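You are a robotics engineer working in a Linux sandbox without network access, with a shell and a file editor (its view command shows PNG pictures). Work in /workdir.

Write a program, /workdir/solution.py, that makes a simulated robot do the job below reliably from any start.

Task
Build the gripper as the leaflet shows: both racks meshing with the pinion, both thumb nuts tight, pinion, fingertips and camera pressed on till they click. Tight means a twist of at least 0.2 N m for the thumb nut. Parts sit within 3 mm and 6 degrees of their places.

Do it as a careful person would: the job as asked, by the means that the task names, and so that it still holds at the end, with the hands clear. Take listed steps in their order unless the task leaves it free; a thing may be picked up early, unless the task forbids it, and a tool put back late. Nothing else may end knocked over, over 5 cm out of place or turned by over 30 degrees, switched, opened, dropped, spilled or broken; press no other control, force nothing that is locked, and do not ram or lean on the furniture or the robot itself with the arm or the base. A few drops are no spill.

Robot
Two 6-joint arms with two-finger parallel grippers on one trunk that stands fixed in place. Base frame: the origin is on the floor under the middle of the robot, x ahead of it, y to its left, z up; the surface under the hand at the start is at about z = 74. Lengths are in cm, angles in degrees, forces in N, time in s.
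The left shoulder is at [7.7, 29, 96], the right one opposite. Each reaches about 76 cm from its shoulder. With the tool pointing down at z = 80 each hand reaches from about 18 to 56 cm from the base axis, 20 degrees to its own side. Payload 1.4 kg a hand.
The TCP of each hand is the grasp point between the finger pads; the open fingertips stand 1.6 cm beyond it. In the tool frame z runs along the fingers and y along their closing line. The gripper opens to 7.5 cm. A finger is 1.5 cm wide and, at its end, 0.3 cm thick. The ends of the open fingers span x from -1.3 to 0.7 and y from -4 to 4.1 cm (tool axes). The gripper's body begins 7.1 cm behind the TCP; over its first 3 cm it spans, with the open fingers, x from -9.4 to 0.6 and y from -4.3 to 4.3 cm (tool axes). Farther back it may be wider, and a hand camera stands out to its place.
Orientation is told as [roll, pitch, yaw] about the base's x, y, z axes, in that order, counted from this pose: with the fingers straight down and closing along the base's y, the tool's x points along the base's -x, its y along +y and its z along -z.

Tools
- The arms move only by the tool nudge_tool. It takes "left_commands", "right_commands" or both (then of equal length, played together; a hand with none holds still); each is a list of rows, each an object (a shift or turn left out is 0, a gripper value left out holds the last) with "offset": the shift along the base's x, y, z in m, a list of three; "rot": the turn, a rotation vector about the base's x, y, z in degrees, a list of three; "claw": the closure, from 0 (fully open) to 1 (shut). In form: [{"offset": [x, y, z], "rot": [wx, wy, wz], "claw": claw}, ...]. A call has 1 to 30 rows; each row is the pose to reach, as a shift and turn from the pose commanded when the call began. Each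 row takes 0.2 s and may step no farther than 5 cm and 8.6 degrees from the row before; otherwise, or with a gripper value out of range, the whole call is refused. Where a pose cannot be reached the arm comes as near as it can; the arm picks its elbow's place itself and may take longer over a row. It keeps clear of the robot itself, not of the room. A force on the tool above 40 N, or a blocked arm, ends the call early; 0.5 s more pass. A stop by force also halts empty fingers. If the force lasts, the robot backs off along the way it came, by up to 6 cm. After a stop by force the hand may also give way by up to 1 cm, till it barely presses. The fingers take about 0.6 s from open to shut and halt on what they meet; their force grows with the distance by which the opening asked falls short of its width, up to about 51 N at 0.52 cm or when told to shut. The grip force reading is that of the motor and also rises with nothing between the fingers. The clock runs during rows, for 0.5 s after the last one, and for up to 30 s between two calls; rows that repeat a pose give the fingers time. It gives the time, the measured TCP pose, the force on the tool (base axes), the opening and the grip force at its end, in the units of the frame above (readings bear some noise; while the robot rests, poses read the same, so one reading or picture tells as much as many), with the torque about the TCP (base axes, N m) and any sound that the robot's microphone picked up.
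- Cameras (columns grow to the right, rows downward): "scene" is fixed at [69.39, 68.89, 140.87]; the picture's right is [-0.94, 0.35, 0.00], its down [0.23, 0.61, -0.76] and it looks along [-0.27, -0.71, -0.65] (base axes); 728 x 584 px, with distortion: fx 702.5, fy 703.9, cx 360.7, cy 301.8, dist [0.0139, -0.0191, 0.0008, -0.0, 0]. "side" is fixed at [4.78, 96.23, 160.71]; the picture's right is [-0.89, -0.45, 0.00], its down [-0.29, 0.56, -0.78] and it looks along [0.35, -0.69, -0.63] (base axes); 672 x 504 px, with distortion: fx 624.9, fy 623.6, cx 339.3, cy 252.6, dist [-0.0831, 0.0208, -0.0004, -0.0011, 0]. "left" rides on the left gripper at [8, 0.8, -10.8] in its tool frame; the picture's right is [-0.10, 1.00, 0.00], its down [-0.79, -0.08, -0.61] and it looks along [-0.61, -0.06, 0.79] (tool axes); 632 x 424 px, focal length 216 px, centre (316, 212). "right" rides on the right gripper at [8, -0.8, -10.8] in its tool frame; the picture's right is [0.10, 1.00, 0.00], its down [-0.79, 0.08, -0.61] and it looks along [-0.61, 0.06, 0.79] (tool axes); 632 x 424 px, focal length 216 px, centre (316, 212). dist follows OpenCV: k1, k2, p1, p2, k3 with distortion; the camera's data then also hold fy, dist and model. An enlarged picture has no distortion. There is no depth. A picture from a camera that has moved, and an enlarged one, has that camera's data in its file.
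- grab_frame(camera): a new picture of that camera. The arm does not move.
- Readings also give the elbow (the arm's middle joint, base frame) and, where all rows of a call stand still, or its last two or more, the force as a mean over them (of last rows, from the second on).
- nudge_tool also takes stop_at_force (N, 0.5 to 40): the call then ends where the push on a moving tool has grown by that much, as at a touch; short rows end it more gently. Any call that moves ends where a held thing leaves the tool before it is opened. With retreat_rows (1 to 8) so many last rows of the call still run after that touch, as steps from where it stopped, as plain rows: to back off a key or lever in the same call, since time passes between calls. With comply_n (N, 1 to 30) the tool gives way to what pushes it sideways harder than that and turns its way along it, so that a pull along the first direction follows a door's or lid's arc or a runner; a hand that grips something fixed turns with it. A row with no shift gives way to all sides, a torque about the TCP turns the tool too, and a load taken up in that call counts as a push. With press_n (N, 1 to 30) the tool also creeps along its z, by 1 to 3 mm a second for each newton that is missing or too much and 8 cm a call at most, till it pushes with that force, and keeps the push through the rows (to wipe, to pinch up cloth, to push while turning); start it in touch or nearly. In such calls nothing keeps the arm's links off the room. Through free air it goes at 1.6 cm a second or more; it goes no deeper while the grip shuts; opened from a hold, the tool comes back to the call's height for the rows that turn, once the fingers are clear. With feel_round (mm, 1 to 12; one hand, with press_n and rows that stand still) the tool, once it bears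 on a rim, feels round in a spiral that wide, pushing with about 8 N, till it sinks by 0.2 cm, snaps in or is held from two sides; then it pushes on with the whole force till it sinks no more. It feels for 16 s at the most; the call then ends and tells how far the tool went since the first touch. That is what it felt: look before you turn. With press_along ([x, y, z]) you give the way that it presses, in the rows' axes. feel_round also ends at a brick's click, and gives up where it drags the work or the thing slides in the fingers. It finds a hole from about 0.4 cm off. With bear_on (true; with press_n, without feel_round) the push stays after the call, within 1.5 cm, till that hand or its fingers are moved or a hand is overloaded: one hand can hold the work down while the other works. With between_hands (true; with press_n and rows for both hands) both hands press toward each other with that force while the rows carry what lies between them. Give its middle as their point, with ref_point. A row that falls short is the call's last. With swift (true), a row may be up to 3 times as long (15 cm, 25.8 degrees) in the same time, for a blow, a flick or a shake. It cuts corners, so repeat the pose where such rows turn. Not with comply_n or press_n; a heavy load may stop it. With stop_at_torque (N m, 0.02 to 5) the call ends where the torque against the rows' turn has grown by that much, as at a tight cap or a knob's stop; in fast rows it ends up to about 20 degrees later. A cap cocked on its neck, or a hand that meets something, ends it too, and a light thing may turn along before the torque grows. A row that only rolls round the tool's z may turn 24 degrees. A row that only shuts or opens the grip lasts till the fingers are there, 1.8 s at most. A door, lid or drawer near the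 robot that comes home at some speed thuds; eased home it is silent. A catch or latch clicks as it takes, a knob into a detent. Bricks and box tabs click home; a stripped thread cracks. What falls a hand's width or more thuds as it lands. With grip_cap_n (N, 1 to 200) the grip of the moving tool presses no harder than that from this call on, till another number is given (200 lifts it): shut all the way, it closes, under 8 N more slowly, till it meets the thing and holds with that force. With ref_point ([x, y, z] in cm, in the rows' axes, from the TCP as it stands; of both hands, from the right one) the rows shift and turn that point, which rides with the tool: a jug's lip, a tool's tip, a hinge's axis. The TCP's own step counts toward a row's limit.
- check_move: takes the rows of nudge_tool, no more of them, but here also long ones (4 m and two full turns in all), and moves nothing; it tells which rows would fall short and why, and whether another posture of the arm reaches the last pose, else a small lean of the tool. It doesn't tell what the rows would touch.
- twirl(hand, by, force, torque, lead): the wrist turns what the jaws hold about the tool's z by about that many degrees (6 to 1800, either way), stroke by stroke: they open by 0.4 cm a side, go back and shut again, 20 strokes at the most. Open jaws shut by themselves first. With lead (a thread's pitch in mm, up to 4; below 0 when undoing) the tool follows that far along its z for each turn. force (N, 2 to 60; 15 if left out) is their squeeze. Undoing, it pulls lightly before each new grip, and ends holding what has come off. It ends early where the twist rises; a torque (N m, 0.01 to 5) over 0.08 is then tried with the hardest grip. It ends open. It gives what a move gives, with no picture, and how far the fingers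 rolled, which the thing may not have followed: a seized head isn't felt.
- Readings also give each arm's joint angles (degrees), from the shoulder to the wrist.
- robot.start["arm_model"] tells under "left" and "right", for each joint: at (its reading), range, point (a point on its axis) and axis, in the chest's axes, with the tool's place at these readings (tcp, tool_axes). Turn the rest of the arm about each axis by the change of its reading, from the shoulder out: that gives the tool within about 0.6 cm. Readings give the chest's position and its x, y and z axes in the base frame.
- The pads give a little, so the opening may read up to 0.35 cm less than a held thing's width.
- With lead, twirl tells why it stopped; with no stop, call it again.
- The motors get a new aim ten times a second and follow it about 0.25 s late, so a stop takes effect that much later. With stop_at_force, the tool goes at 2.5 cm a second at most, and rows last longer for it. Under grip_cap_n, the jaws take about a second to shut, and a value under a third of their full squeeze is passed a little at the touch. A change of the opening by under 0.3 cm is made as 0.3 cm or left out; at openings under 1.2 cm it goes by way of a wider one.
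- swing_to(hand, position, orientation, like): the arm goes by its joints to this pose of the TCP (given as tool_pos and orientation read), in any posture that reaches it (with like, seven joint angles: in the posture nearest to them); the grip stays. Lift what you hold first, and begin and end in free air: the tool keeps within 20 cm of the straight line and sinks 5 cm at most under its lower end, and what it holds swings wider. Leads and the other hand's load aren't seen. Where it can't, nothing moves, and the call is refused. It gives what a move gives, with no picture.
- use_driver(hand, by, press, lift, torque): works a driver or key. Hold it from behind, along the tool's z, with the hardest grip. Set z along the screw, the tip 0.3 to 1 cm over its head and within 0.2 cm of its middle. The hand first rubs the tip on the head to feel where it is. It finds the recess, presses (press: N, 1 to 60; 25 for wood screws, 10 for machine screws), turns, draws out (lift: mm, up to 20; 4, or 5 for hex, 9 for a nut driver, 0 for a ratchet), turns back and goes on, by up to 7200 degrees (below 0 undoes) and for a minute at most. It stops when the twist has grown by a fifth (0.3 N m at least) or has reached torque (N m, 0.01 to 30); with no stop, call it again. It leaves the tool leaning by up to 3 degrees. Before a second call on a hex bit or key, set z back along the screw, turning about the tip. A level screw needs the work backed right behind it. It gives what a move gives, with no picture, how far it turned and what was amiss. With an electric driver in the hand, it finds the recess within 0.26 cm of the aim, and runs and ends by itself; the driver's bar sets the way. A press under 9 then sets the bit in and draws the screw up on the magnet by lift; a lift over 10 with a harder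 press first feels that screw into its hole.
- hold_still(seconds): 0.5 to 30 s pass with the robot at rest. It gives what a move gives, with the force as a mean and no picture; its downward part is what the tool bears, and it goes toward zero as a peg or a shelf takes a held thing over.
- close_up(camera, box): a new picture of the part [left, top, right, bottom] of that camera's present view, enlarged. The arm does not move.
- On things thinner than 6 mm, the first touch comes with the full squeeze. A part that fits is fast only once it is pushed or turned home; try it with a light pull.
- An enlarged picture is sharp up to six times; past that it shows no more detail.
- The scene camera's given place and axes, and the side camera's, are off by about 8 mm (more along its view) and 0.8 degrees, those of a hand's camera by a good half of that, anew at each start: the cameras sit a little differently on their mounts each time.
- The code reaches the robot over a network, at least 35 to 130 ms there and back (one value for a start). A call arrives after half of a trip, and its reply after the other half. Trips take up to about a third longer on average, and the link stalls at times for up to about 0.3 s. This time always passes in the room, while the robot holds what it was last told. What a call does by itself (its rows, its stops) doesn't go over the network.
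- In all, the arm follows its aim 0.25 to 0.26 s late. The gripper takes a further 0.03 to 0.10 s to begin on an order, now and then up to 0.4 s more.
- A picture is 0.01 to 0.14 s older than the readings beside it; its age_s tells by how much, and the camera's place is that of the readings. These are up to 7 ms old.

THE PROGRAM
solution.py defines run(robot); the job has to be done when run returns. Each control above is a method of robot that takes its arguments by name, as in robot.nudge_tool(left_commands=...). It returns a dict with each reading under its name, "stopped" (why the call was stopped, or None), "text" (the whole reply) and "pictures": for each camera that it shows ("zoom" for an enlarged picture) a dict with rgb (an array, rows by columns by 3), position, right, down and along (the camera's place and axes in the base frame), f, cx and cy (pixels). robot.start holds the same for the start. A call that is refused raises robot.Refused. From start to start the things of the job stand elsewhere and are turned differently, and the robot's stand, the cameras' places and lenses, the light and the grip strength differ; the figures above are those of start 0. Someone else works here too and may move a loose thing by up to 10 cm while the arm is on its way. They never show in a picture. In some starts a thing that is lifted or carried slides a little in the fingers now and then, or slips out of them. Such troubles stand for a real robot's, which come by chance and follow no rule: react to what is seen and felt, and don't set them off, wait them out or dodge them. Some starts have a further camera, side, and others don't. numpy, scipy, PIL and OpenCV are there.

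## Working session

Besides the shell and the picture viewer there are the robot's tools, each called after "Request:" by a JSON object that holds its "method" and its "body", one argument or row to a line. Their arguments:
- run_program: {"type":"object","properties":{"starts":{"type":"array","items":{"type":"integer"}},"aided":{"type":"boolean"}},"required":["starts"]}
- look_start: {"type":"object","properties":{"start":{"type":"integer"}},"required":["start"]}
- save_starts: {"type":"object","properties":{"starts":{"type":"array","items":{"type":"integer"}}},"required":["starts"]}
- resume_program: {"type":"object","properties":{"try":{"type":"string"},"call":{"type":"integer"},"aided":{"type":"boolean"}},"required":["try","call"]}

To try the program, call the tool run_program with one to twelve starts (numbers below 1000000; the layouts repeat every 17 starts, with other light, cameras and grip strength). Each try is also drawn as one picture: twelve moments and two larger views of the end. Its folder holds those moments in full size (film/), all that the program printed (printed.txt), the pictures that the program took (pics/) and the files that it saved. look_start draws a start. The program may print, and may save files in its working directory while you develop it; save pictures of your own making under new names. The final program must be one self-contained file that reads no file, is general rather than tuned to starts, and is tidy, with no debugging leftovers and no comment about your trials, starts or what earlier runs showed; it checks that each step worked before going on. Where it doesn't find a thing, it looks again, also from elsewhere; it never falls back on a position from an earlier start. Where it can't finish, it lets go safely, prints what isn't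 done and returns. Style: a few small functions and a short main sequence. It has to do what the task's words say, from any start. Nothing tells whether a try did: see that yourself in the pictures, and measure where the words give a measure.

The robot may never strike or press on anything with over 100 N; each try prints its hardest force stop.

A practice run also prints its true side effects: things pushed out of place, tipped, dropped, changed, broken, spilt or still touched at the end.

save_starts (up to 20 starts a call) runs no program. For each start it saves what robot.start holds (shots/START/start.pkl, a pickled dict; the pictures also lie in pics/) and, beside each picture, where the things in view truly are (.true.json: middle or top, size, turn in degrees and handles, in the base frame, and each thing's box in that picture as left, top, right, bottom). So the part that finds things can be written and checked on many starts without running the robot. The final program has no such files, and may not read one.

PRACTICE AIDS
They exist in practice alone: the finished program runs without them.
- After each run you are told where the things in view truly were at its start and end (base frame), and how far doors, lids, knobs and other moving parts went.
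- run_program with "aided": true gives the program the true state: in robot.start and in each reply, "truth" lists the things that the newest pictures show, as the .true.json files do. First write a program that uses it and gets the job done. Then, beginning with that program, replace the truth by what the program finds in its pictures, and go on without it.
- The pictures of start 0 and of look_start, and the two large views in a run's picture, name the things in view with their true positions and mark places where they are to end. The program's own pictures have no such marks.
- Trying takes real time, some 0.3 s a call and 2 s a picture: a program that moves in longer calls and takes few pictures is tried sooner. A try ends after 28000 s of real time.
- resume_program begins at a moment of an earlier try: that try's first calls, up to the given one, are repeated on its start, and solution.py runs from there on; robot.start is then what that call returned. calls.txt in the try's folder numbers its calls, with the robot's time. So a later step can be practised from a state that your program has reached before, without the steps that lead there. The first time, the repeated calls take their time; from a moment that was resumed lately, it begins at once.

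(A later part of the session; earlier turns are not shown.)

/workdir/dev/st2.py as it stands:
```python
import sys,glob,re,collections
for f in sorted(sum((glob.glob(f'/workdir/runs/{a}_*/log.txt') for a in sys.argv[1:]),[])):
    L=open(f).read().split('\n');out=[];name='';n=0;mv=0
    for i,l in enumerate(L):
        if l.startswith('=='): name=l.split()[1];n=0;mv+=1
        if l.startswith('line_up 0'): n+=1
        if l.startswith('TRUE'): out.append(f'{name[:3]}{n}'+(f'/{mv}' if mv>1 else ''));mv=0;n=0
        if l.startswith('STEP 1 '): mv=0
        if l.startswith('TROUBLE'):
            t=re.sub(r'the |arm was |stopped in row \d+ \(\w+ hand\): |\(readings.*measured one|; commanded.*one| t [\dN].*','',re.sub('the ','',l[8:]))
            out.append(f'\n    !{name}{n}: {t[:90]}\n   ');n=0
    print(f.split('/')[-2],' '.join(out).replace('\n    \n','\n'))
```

```bash
cd /workdir && cp -r src src_043 && ls src && wc -l src/*.py
```

```text
a_geo.py
b_vis.py
c_arm.py
d_world.py
e_find.py
f_plan.py
g_job.py
  270 src/a_geo.py
  194 src/b_vis.py
  320 src/c_arm.py
  156 src/d_world.py
  421 src/e_find.py
  240 src/f_plan.py
  323 src/g_job.py
 1924 total
```

```bash
cd /workdir && python3 dev/st2.py 043 2>&1 | head -120
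```

```text
043_start33 ser1/2 
    !pinion0: pinion is not where it was call 202
    pin1/2 bea1 rac1/2 rac1 spa1/2 spa1 cov1 nut1 nut1 fin1 fin1 tip1/3 tip1/3 cam2/2
043_start53 ser1 pin1 bea1 rac1 rac1 spa1 spa1 cov1 nut1 nut1 fin1 fin1 tip1/2 
    !tip0: tip is not where it was call 1371
    tip1/4 cam1
043_start55 ser1 pin1 bea1 rac1 rac1/2 spa1 spa1 cov1 nut1 nut1/2 fin1 fin1/2 tip1/3 tip1/3 cam1/2
043_start56 ser1/2 pin1 bea1 rac1/2 rac1 spa1 spa1 cov1 nut1 nut1 fin1 fin1 tip1/2 tip1/3 
    !camera0: camera is not where it was call 1488
    cam1/3
043_start57 ser1 pin1 bea1 rac1 rac1/2 spa1 spa1 cov1 nut1/2 nut1 fin1/2 fin1 
    !tip0: tip is not where it was call 1325
    tip1/4 tip1/3 cam1/2
043_start58 ser1 pin1 bea1 rac1 rac1 spa1 spa1 cov1 nut1 nut1 fin1 fin1/2 tip1/3 tip1/3 cam1/2
043_start60 ser1/2 pin1 bea1 rac1/2 rac1/2 spa1 spa1 cov1 nut1 nut1/2 fin1/2 fin1/2 
    !tip0: right stopped: out of reach call 1328
    tip1/4 
    !tip0: tip is not where it was call 1425
    tip1/3 
    !camera0: camera is not where it was call 1531
    cam1/4
043_start61 
    !body0: left stopped: held thing left tool call 107
    ser1 pin1 bea1 rac2 rac1 spa1 spa1 cov1 nut1 
    !nut0: left stopped: held thing left tool call 1004
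    !nut0: right stopped: held thing left tool call 1049
    !nut7: nut does not go home call 1211
    !nut7: nut does not go home call 1462
    !nut7: nut does not go home call 1649
    !nut7: nut does not go home call 1841
    !nut6: nut does not sit in its place call 2170
   
043_start62 ser1/2 pin1 bea1/2 rac1 rac1/2 spa1/2 spa1/2 cov1 nut1 nut1 fin1 fin1/2 tip1/3 tip1/2 cam1/2
043_start63 ser1 pin1 bea1 rac1 rac2 spa1 spa1 cov1 nut1 nut1/2 fin1 fin1/2 tip1/3 tip1/2 cam1/3
043_start64 ser1/2 pin1 bea1/2 rac1/2 rac1/2 spa1 spa1/2 cov1 nut1 nut1 fin1/2 fin1 tip1/3 tip1/3 cam3
043_start65 ser1 pin1 bea1 rac1 rac1 spa1 spa1 cov2 nut2 nut1 fin1 fin1/2 tip1/3 tip1/3 cam1/2
```

```bash
cd /workdir && cat src/a_geo.py src/b_vis.py
```

```text
"""Builds the gripper of the leaflet from the parts that lie on the table.

The hand cameras fit edge models of the parts, first to find them, then to line the held part up
with its seat. Lengths are in cm and angles in radians; poses are 4 x 4 matrices.
"""
from collections import Counter
from contextlib import suppress
from functools import cache
from itertools import islice, product

import cv2
import numpy as np
from scipy.optimize import least_squares
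from scipy.spatial import ConvexHull
from scipy.spatial.distance import cdist
from scipy.spatial.transform import Rotation

X, Y, Z = np.eye(3)
DEG = np.pi / 180
TABLE = 74.0


class Trouble(Exception):
    """A step did not work out."""


# ---------------------------------------------------------------- poses

def unit(v):
    return v / (np.linalg.norm(v, axis=-1, keepdims=True) + 1e-12)


def pose(at=(0, 0, 0), turn=(0, 0, 0)):
    """The pose with this position and rotation vector (or rotation matrix)."""
    turn = np.asarray(turn, float)
    T = np.eye(4)
    T[:3, :3] = turn if turn.ndim == 2 else cv2.Rodrigues(turn)[0]
    T[:3, 3] = at
    return T


def spin(degrees, axis=Z):
    return pose(turn=degrees * DEG * axis)


def inv(T):
    return pose(-T[:3, :3].T @ T[:3, 3], T[:3, :3].T)


def apply(T, points):
    return points @ T[:3, :3].T + T[:3, 3]


def rotvec(R):
    return Rotation.from_matrix(R[:3, :3]).as_rotvec()


def change(A, B):
    """Shift and turn from pose A to pose B, in A's axes."""
    D = inv(A) @ B
    return np.r_[D[:3, 3], rotvec(D)]


def error(A, B):
    """Shift and turn from pose A to pose B, in the base axes."""
    return np.r_[B[:3, 3] - A[:3, 3], rotvec(B[:3, :3] @ A[:3, :3].T)]


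def raised(T, height):
    return pose(height * Z) @ T


def level(T):
    """The pose turned by the least angle that brings its steepest axis upright."""
    k = np.abs(T[2, :3]).argmax()
    axis = T[:3, k] * np.sign(T[2, k])
    return pose(T[:3, 3], spin(np.arccos(min(axis[2], 1)) / DEG, unit(np.cross(axis, Z)))[:3, :3] @ T[:3, :3])


def turned(axis, angle, v):
    """Vectors v turned about one axis, each by its own angle."""
    c, s = np.cos(angle)[..., None], np.sin(angle)[..., None]
    return v * c + np.cross(axis, v) * s + axis * (v @ axis)[..., None] * (1 - c)


def angle_about(axis, a, b):
    return np.arctan2(np.cross(a, b) @ axis, (a * b).sum(-1) - (a @ axis) * (b @ axis))


# ---------------------------------------------------------------- shapes of the parts

def rect(x0, x1, y0, y1):
    return np.array([[x0, y0], [x1, y0], [x1, y1], [x0, y1]], float)


def ring(r, n, x=0, y=0):
    a = np.arange(n) * 2 * np.pi / n
    return np.c_[x + r * np.cos(a), y + r * np.sin(a)]


class Shape:
    """A thing as convex solids and as points along its edges.

    A row of `points` holds the centre of the edge's rounding, the edge's direction, the normals of
    its two faces, the rounding's radius, and whether the edge shows only as an outline.
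    """

    def __init__(self, step=0.08):
        self.step, self.points, self.solids, self.planes = step, np.zeros((0, 14)), [], []

    def edge(self, a, b, n1, n2, round_=0, outline=False):
        a, b, n1, n2 = (np.array(v, float) for v in (a, b, n1, n2))
        length = np.linalg.norm(b - a)
        spare = 0 if outline else min(round_ + 0.03, length / 4)
        n = max(1, round((length - 2 * spare) / self.step))
        along = spare + (length - 2 * spare) * (np.arange(n)[:, None] + 0.5) / n
        centres = a + unit(b - a) * along - round_ * (n1 + n2) / (1 + n1 @ n2)
        rest = np.tile(np.r_[unit(b - a), n1, n2, round_, outline], (n, 1))
        self.points = np.vstack([self.points, np.c_[centres, rest]])
        return self

    def rim(self, corners, z, up=1, side=1, round_=0, closed=True):
        """A level polygon of edges; `up` -1 on an underside, `side` -1 round a hole."""
        for a, b in zip(corners if closed else corners[:-1], np.roll(corners, -1, 0)):
            self.edge([*a, z], [*b, z], up * Z, side * unit(np.cross([*(b - a), 0], Z)), round_)
        return self

    def circle(self, r, z, x=0, y=0, up=1, side=1, round_=0):
        n = max(16, round(2 * np.pi * r / self.step))
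        out, top = np.c_[ring(1, n), np.zeros(n)], np.tile(up * Z, (n, 1))
        centres = [x, y, z] + out * r - round_ * (top + side * out)
        rows = np.c_[centres, np.cross(Z, out), top, side * out, np.full(n, round_), np.zeros(n)]
        self.points = np.vstack([self.points, rows])
        return self

    def uprights(self, corners, z0, z1, round_=0, outline=False):
        normals = unit(np.cross(np.c_[np.roll(corners, -1, 0) - corners, np.zeros(len(corners))], Z))
        for p, n1, n2 in zip(corners, np.roll(normals, 1, 0), normals):
            self.edge([*p, z0], [*p, z1], n1, n2, round_, outline)
        return self

    def prism(self, corners, z0, z1):
        return self.hull([[*p, z] for z in (z0, z1) for p in corners])

    def box(self, x0, x1, y0, y1, z0, z1, round_=0, foot=False):
        corners = rect(x0, x1, y0, y1)
        self.rim(corners, z1, round_=round_).uprights(corners, z0, z1, round_)
        cut = 0.6 * round_ * (round_ > 0.07)
        self.hull([[x - dx * np.sign(x - corners[:, 0].mean()), y - dy * np.sign(y - corners[:, 1].mean()), z]
                   for x, y in corners for dx, dy, z in ((0, cut, z0), (cut, 0, z0), (0, cut, z1 - cut), (cut, 0, z1 - cut), (cut, cut, z1))])
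        return self.rim(corners, z0, -1, round_=round_) if foot else self

    def rod(self, r, z0, z1, x=0):
        return self.uprights(rect(x - r, x + r, -r, r), z0, z1, r, True).prism(ring(r, 12, x), z0, z1)

    def hull(self, vertices):
        self.solids.append(np.array(vertices, float))
        self.planes.append(np.unique(ConvexHull(vertices).equations.round(5), axis=0))
        self.vertices = np.vstack(self.solids)
        self.middle = (self.vertices.min(0) + self.vertices.max(0)) / 2
        self.radius = np.linalg.norm(self.vertices - self.middle, axis=1).max()
        return self

    def cloud(self):
        """Points about a centimetre apart that fill the boxes round the solids."""
        return np.vstack([list(product(*(np.linspace(a, b, int(b - a) + 2) for a, b in zip(solid.min(0), solid.max(0)))))
                          for solid in self.solids])

    def distance(self, points):
        """Roughly how far outside the shape these points lie."""
        return np.min([(points @ planes[:, :3].T + planes[:, 3]).max(-1) for planes in self.planes], 0)


def body_shape():
    s = Shape(0.12).box(-6.6, 6.6, -2.9, 2.9, 0, 3.14)
    s.rim(rect(-1.06, 3.06, -1.05, 1.05), 3.14, side=-1).rim(rect(-3.65, 4.42, -2.41, -1.34), 3.14, side=-1)
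    s.rim(np.array([[3.65, 2.41], [-4.42, 2.41], [-4.42, 1.34], [3.2, 1.34]]), 3.14, side=-1, closed=False)
    for x in (-5.2, 5.2):
        s.rod(0.295, 3.14, 7.4, x).circle(0.2, 7.5, x)
    return s.box(-1.39, 1.39, -4.8, -2.8, 0, 1.72).box(-0.59, 0.59, -4.2, -3.66, 1.72, 2.82, 0.03)


def servo_shape():
    s = Shape().box(-1, 3, -1, 1, 0, 3.75, 0.06, True).box(-1.7, 3.7, -0.9, 0.9, 2.8, 3.05, 0.03, True)
    for x, y in product((-1.4, 3.41), (-0.5, 0.5)):
        s.circle(0.205, 3.05, x, y)
    return s.rod(0.66, 3.75, 3.9).circle(0.66, 3.9).rod(0.29, 3.9, 4.33).circle(0.22, 4.4)


def pinion_shape():
    s = Shape(0.06)
    for k, side in product(range(16), (1, -1)):
        flank = np.array([[1.02, -0.158 * side, 0], [1.35, -0.054 * side, 0]])[::side]
        s.rim(apply(spin(22.5 * k), flank)[:, :2], 1.0, closed=False)
    return s.prism(ring(1.35, 16), 0, 1.0).rod(0.38, 1.0, 1.7).circle(0.285, 1.79)


def bearing_shape():
    s = Shape(0.06).rod(1.1, 0.04, 0.64).circle(1.1, 0.64).circle(1.1, 0.04, up=-1)
    return s.circle(0.922, 0.68).circle(0.568, 0.68)


def rack_shape():
    s = Shape().box(-3.2, 3.2, -0.486, 0.486, 0, 2.69, 0.04, True)
    s.box(1.22, 2.36, -0.405, 0.405, 2.6, 4.81, 0.06)
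    for x, side in product(-3.007 + 0.4712 * np.arange(11), (1, -1)):
        s.rim(np.array([[x + 0.16 * side, 0.486], [x + 0.042 * side, 0.83]])[::side], 2.69, closed=False)
    return s.prism(rect(-3.15, 1.85, 0.4, 0.8), 1.83, 2.69)


def spacer_shape():
    s = Shape(0.05).rod(0.7, 0, 2.3).circle(0.7, 2.3, round_=0.03).circle(0.7, 0, up=-1, round_=0.03)
    return s.circle(0.33, 2.24, side=-1).circle(0.33, 0.06, up=-1, side=-1)


def cover_shape():
    s = Shape(0.12).box(-6.6, 6.6, -2.9, 2.9, 0, 0.65, foot=True).circle(1.18, 0.65, side=-1)
    for k in (1, -1):
        s.circle(0.36, 0.65, k * 5.2, side=-1).rim(k * rect(-3.85, -0.55, 1.37, 2.35), 0.65, side=-1)
    return s


def nut_shape():
    s = Shape(0.06).rod(1.25, 0.49, 1.2).circle(1.25, 1.2).circle(1.25, 0.49, up=-1)
    return s.circle(1.15, 1.3).circle(0.32, 1.3, side=-1).prism(ring(0.8, 12), 0, 1.3)


def finger_shape():
    s = Shape().box(-0.95, 0.95, -0.75, 2.76, 0, 1.6, 0.02, True)
    s.rim(rect(-0.635, 0.635, -0.435, 0.435), 1.6, side=-1)
    return s.box(-0.645, 0.645, 0.99, 2.76, 1.5, 3.97, 0.06).box(-0.4, 0.4, 1.085, 2.66, 3.9, 6.0, 0.06)


def tip_shape():
    sleeve = rect(-0.745, 0.745, -1.145, 1.145)
    s = Shape(0.05).rim(sleeve, 0, -1).uprights(sleeve, 0, 2.05).prism(sleeve, 0, 2.05)
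    s.rim(sleeve[:2], 2.04, closed=False).rim(sleeve[2:], 2.04, closed=False).rim(rect(-0.43, 0.43, -0.83, 0.83), 0, -1, -1)
    return s.box(-0.745, 0.745, -1.145, 1.145, 2.11, 2.5, 0.17)


def camera_shape():
    sleeve = rect(-1.105, 1.105, -0.8, 0.8)
    s = Shape(0.06).rim(sleeve, 0, -1).uprights(sleeve, 0, 1.15).prism(sleeve, 0, 1.15)
    s.rim(rect(-0.63, 0.63, -0.33, 0.33), 0, -1, -1).box(-1.1, 1.1, -0.795, 0.795, 1.15, 2.6, 0.08)
    return s.rod(0.585, 2.6, 3.17).circle(0.585, 3.21, round_=0.04)


def jaws_shape(gap):
    """The robot's two fingers in the tool frame."""
    s = Shape(0.1)
    for k in (1, -1):
        def line(xs, thickness=(0, 0, 0)):
            return [np.array([x, k * (gap / 2 + t), z]) for x, t, z in zip(xs, thickness, (1.53, -1.19, -4.3))]
        front, back = line((0.61, 0.66, 0.66)), line((-0.59, -2.57, -4.33))
        outer = line((0.66, 0.64, 0.64), (0.26, 0.76, 2.03))
        for i in (0, 1):
            s.edge(*back[i:i + 2], -k * Y, [-0.8, 0, 0.6]).edge(*front[i:i + 2], -k * Y, X, outline=True)
            s.edge(*outer[i:i + 2], X, unit(np.array([-0.1, k, 0.4])))
            s.hull(front[i:i + 2] + outer[i:i + 2] + back[i:i + 2] + [back[i] + k * 0.25 * Y, back[i + 1] + k * 0.5 * Y])
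        s.edge(front[0], back[0], -k * Y, Z).edge(front[0], outer[0], X, Z)
        s.prism(rect(-9.4, 0.7, *sorted((k * gap / 2, k * (gap / 2 + 2.6)))), -7.1, -4.3)
    return s.prism(rect(-9.4, 1.0, -6, 6), -10, -6.4)


SHAPES = dict(body=body_shape(), servo=servo_shape(), pinion=pinion_shape(), bearing=bearing_shape(),
              rack=rack_shape(), spacer=spacer_shape(), cover=cover_shape(), nut=nut_shape(),
              finger=finger_shape(), tip=tip_shape(), camera=camera_shape())
STANDS = dict(bearing=(1.2, Shape().rod(1.7, -1.2, -0.75).rod(0.6, -0.75, 0).rod(0.35, 0, 0.5)),
              cover=(1.4, Shape().box(-5.4, 5.4, -3.6, 3.6, -1.4, -0.9).box(-4, -2.8, -3.5, 3.5, -0.9, 0)
                     .box(2.8, 4, -3.5, 3.5, -0.9, 0)))
# ---------------------------------------------------------------- fitting shapes to pictures

class Picture:
    """A camera's picture, with the camera's pose in the base frame."""

    def __init__(self, data, camera=None):
        self.rgb = data["rgb"]
        self.f, self.centre = data["f"], np.array([data["cx"], data["cy"]]) - 0.5
        self.size = np.array(self.rgb.shape[1::-1])
        axes = Rotation.from_matrix(np.array([data["right"], data["down"], data["along"]]).T)
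        self.camera = pose(data["position"], axes.as_matrix()) if camera is None else camera
        self.smooth = cv2.GaussianBlur(self.rgb.astype(np.float32), (0, 0), 0.8)
        self.blockers, self.maps = [], {}

    def pixels(self, points):
        local = apply(inv(self.camera), points)
        return local[..., :2] / np.maximum(local[..., 2:], 0.1) * self.f + self.centre

    def on_plane(self, uv, z):
        """Where the rays through these pixels meet the level plane at height z."""
        uv = np.asarray(uv, float)
        rays = np.concatenate([(uv - self.centre) / self.f, np.ones_like(uv[..., :1])], -1) @ self.camera[:3, :3].T
        return self.camera[:3, 3] + rays * (z - self.camera[2, 3]) / np.minimum(rays[..., 2:], -1e-3)

    def hides(self, points, blockers):
        """Which points lie behind one of the (shape, pose, margin) blockers."""
        hidden = np.zeros(len(points), bool)
        for shape, T, margin in blockers:
            start = apply(inv(T), points)
            ray = apply(inv(T), self.camera[:3, 3]) - start
            for planes in shape.planes:
                rate = planes[:, :3] @ ray.T
                t = (margin - planes[:, 3:] - planes[:, :3] @ start.T) / np.where(rate == 0, 1e-9, rate)
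                hidden |= np.where(rate < 0, t, 0).max(0) < np.where(rate >= 0, t, 1).min(0)
        return hidden

    def edges(self, shape, T, blockers=(), every=1):
        """The shape's edge points that are in sight: in the base frame, as pixels, and their normals there."""
        E = shape.points[::every]
        centre, along, n1, n2 = E[:, :3], E[:, 3:6], E[:, 6:9], E[:, 9:12]
        view = unit(apply(inv(T), self.camera[:3, 3]) - centre)
        front1, front2 = (n1 * view).sum(1) > 0, (n2 * view).sum(1) > 0
        grazing = unit(np.cross(along, view))
        grazing *= np.sign((grazing * (n1 + n2)).sum(1))[:, None]
        points = apply(T, centre + E[:, 12:13] * np.where((front1 ^ front2)[:, None], grazing, unit(n1 + n2)))
        uv = self.pixels(points)
        seen = ((front1 ^ front2) | (front1 & front2 & (E[:, 13] == 0))) & ((uv > 3) & (uv < self.size - 4)).all(1)
        seen[seen] = ~self.hides(points[seen], [(shape, T, -0.025), *self.blockers, *blockers])
        points, uv = points[seen], uv[seen]
        d = unit(self.pixels(points + 0.01 * along[seen] @ T[:3, :3].T) - uv)
        return points, uv, np.c_[d[:, 1], -d[:, 0]]

    def steps(self, uv, normals, reach):
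        """How far along each normal the likeliest colour step lies, and how much it counts."""
        s = np.arange(-int(reach) - 3, int(reach) + 4.0)
        grid = uv[:, None] + s[:, None] * normals[:, None]
        across = np.c_[-normals[:, 1], normals[:, 0]][:, None]
        profile = sum(cv2.remap(self.smooth, (grid + k * across).astype(np.float32), None, cv2.INTER_LINEAR,
                                borderMode=cv2.BORDER_REPLICATE) for k in (-1.5, 0, 1.5)) / 3
        slope = np.linalg.norm(profile[:, 2:] - profile[:, :-2], axis=2) / 2
        slope *= np.sqrt(130 / (profile[:, 1:-1].mean((1, 2))[:, None] + 30))
        s, a, b, c = s[2:-2], slope[:, :-2], slope[:, 1:-1], slope[:, 2:]
        merit = np.where((b >= a) & (b > c) & (b > 1.5), b / (b + 6), 0) * np.exp(-0.5 * (s / (0.6 * reach)) ** 2)
        best = np.arange(len(uv)), merit.argmax(1)
        a, b, c = a[best], b[best], c[best]
        fraction = np.clip(0.5 * (a - c) / np.minimum(a - 2 * b + c, -1e-6), -0.5, 0.5)
        return s[best[1]] + fraction, np.where(merit[best] > 0, b / (b + 6), 0)

    def group_edges(self, shapes, T, blockers, every):
        """Like `edges`, for a rigid group of (shape, pose in the group)."""
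        placed = [(shape, T @ at, 0.02) for shape, at in shapes]
        found = [self.edges(shape, at, [*blockers, *placed[:i], *placed[i + 1:]], every) for i, (shape, at, _) in enumerate(placed)]
        return (np.vstack(column) for column in zip(*found))

    def misfit(self, shapes, T, blockers, reach):
        """A row for each edge point of the group: how far off it shows, its weight, and how the pose moves it."""
        points, uv, normals = self.group_edges(shapes, T, blockers, 1 + (reach > 6))
        if not len(points):
            return np.zeros((0, 8))
        local = apply(inv(self.camera), points)
        g = normals * self.f / local[:, 2:]
        g = np.c_[g, -(g * local[:, :2]).sum(1) / local[:, 2]] @ self.camera[:3, :3].T @ T[:3, :3]
        return np.column_stack([*self.steps(uv, normals, reach), g, np.cross(apply(inv(T), points), g)])

    def evidence(self, shape, T, blockers):
        """The length of the shape's edges that the picture bears out, less that of the others."""
        points, uv, normals = self.edges(shape, T, blockers)
        if len(points) < 12:
            return 0.0
        offset, weight = self.steps(uv, normals, 2)
        reach = 2.5 * shape.step
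        crowd = (1 - cdist(uv, uv) * apply(inv(self.camera), points)[:, 2] / self.f / reach).clip(0).sum(1)
        return float(((weight * (np.abs(offset) < 1.3) - 0.25) / crowd).sum() * reach)

    def edge_maps(self, scale):
        """How strongly the shrunken picture shows an edge, for each of twelve directions."""
        if scale not in self.maps:
            small = cv2.resize(self.smooth, None, fx=1 / scale, fy=1 / scale, interpolation=cv2.INTER_AREA)
            small = cv2.GaussianBlur(small, (0, 0), 0.6)
            gain = np.sqrt(130 / (small.mean(2, keepdims=True) + 30))
            gx, gy = (cv2.Sobel(small, -1, k, 1 - k, scale=1 / 8) * gain for k in (1, 0))
            maps = []
            for c, s in ring(1, 24)[:12]:
                g = np.linalg.norm(gx * c + gy * s, axis=2) - 1.5 * np.linalg.norm(gy * c - gx * s, axis=2)
                maps.append(cv2.GaussianBlur((g.clip(0) / (g.clip(0) + 6)).astype(np.float32), (0, 0), 0.8))
            self.maps[scale] = np.array(maps)
        return self.maps[scale]

    def slide(self, shapes, T, reach, blockers=(), level_=False):
        """Shifts the group across the view (or along the table) by up to `reach` to where its edges match best."""
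        points, uv, normals = self.group_edges(shapes, T, blockers, 2)
        if len(points) < 8:
            return T, 0.0
        depth = apply(inv(self.camera), points)[:, 2].mean()
        scale = int(np.clip(np.ptp(uv, axis=0).max() / 45, 2, 6))
        r = int(reach * self.f / depth / scale) + 1
        maps = np.pad(self.edge_maps(scale), ((0, 0), (r + 1, r + 1), (r + 1, r + 1)))
        k = np.round(np.arctan2(normals[:, 1], normals[:, 0]) * 12 / np.pi).astype(int) % 12
        u, v = np.round((uv + 0.5) / scale + 0.5).astype(int).T
        match = np.lib.stride_tricks.sliding_window_view(maps, (2 * r + 1, 2 * r + 1), (1, 2))[k, v, u].mean(0)
        moved = (np.array(np.unravel_index(match.argmax(), match.shape))[::-1] - r) * scale
        middle = points.mean(0)
        if level_:
            shift = self.on_plane(self.pixels(middle) + moved, middle[2]) - middle
        else:
            shift = self.camera[:3, :2] @ moved * depth / self.f
        return pose(shift) @ T, float(match.max())

    def silhouette(self, placed, scale=1):
        """Which pixels of the shrunken picture these (shape, pose, ...) cover."""
        mask = np.zeros(self.size[::-1] // scale, np.uint8)
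        for shape, T, *_ in placed:
            for solid in shape.solids:
                corners = (self.pixels(apply(T, solid)) + 0.5) / scale - 0.5
                cv2.fillConvexPoly(mask, cv2.convexHull((corners.clip(-5000, 5000) * 8).astype(np.int32)), 1, shift=3)
        return mask

    def hues(self):
        """How much green there is against red and against blue."""
        logs = np.log(cv2.GaussianBlur(self.smooth, (0, 0), 0.5 + self.f / 1000) + 4)
        return logs[..., 1] - logs[..., 0], logs[..., 1] - logs[..., 2]

    def mat(self):
        """Which pixels show the green mat."""
        if "mat" not in self.maps:
            against_red, against_blue = self.hues()
            green = self.maps["mat"] = (against_red > 0.13) & (against_blue > 0.04)
            if green.mean() > 0.02:
                bright = self.smooth[..., 1] > 0.22 * np.median(self.smooth[green, 1])
                green &= bright & (against_red > 0.42 * np.median(against_red[green]))
        return self.maps["mat"].astype(np.uint8)

    def on_grid(self, mask, points):
        """The mask's values where these points show in it; 0 outside the picture."""
        return cv2.remap(mask.astype(np.float32), self.pixels(points).clip(-9, 9999).astype(np.float32), None, cv2.INTER_LINEAR)

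    def cut_out(self, shapes, T, standing, reach):
        """Shifts the shapes along the table by up to `reach`, to where they cover best what stands out from it."""
        scale = self.size[0] // standing.shape[1]
        mask = self.silhouette([(shape, T) for shape in shapes], scale)
        band = cv2.dilate(mask, np.ones((7, 7), np.uint8)) - mask
        x, y, w, h = cv2.boundingRect(band)
        if mask.sum() < 10 or band.sum() < 10:
            return T, 0.0
        middle = apply(T, shapes[0].middle)
        r = int(reach * self.f / apply(inv(self.camera), middle)[2] / scale) + 1
        pattern = (mask / mask.sum() - band / band.sum())[y:y + h, x:x + w].astype(np.float32)
        match = cv2.matchTemplate(np.pad(standing, r)[y:y + h + 2 * r, x:x + w + 2 * r], pattern, cv2.TM_CCORR)
        _, best, _, at = cv2.minMaxLoc(match)
        return pose(self.on_plane(self.pixels(middle) + scale * (np.array(at) - r), middle[2]) - middle) @ T, best / 2


def fit(pictures, shapes, T, spread, reach=12, blockers=(), prior=None, axes=None):
    """Refines the pose T of a group whose edges show within `reach` pixels; gives it with a score from 0 to 1.

    `spread` tells how far it may shift and turn from the prior, along the group's or the given axes.
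    """
    prior = T if prior is None else prior
    frame = np.kron(np.eye(2), np.eye(3) if axes is None else axes[:3, :3].T @ T[:3, :3])
    stiffness = frame.T @ np.diag(1 / np.square(spread)) @ frame
    for reach in [r for r in (24, 16, 12, 8, 5, 3, 2, 2) if r <= reach]:
        rows = np.vstack([picture.misfit(shapes, T, blockers, reach) for picture in pictures])
        if len(rows) < 12:
            return T, 0.0
        offset, weight, J, x = rows[:, 0], rows[:, 1], rows[:, 2:], np.zeros(6)
        for width in (reach, 0.6 * reach, 0.4 * reach):
            w = weight / (1 + ((offset - J @ x) / width) ** 2) ** 2 / (1 + 0.3 * reach) ** 2
            x = np.linalg.solve(J.T @ (J * w[:, None]) + stiffness, J.T @ (w * offset) + stiffness @ change(T, prior))
        T = T @ pose(x[:3], x[3:])
    return T, float(np.mean(weight * (np.abs(offset - J @ x) < 1.3)))


def alone(name):
    return [(SHAPES[name], np.eye(4))]
```

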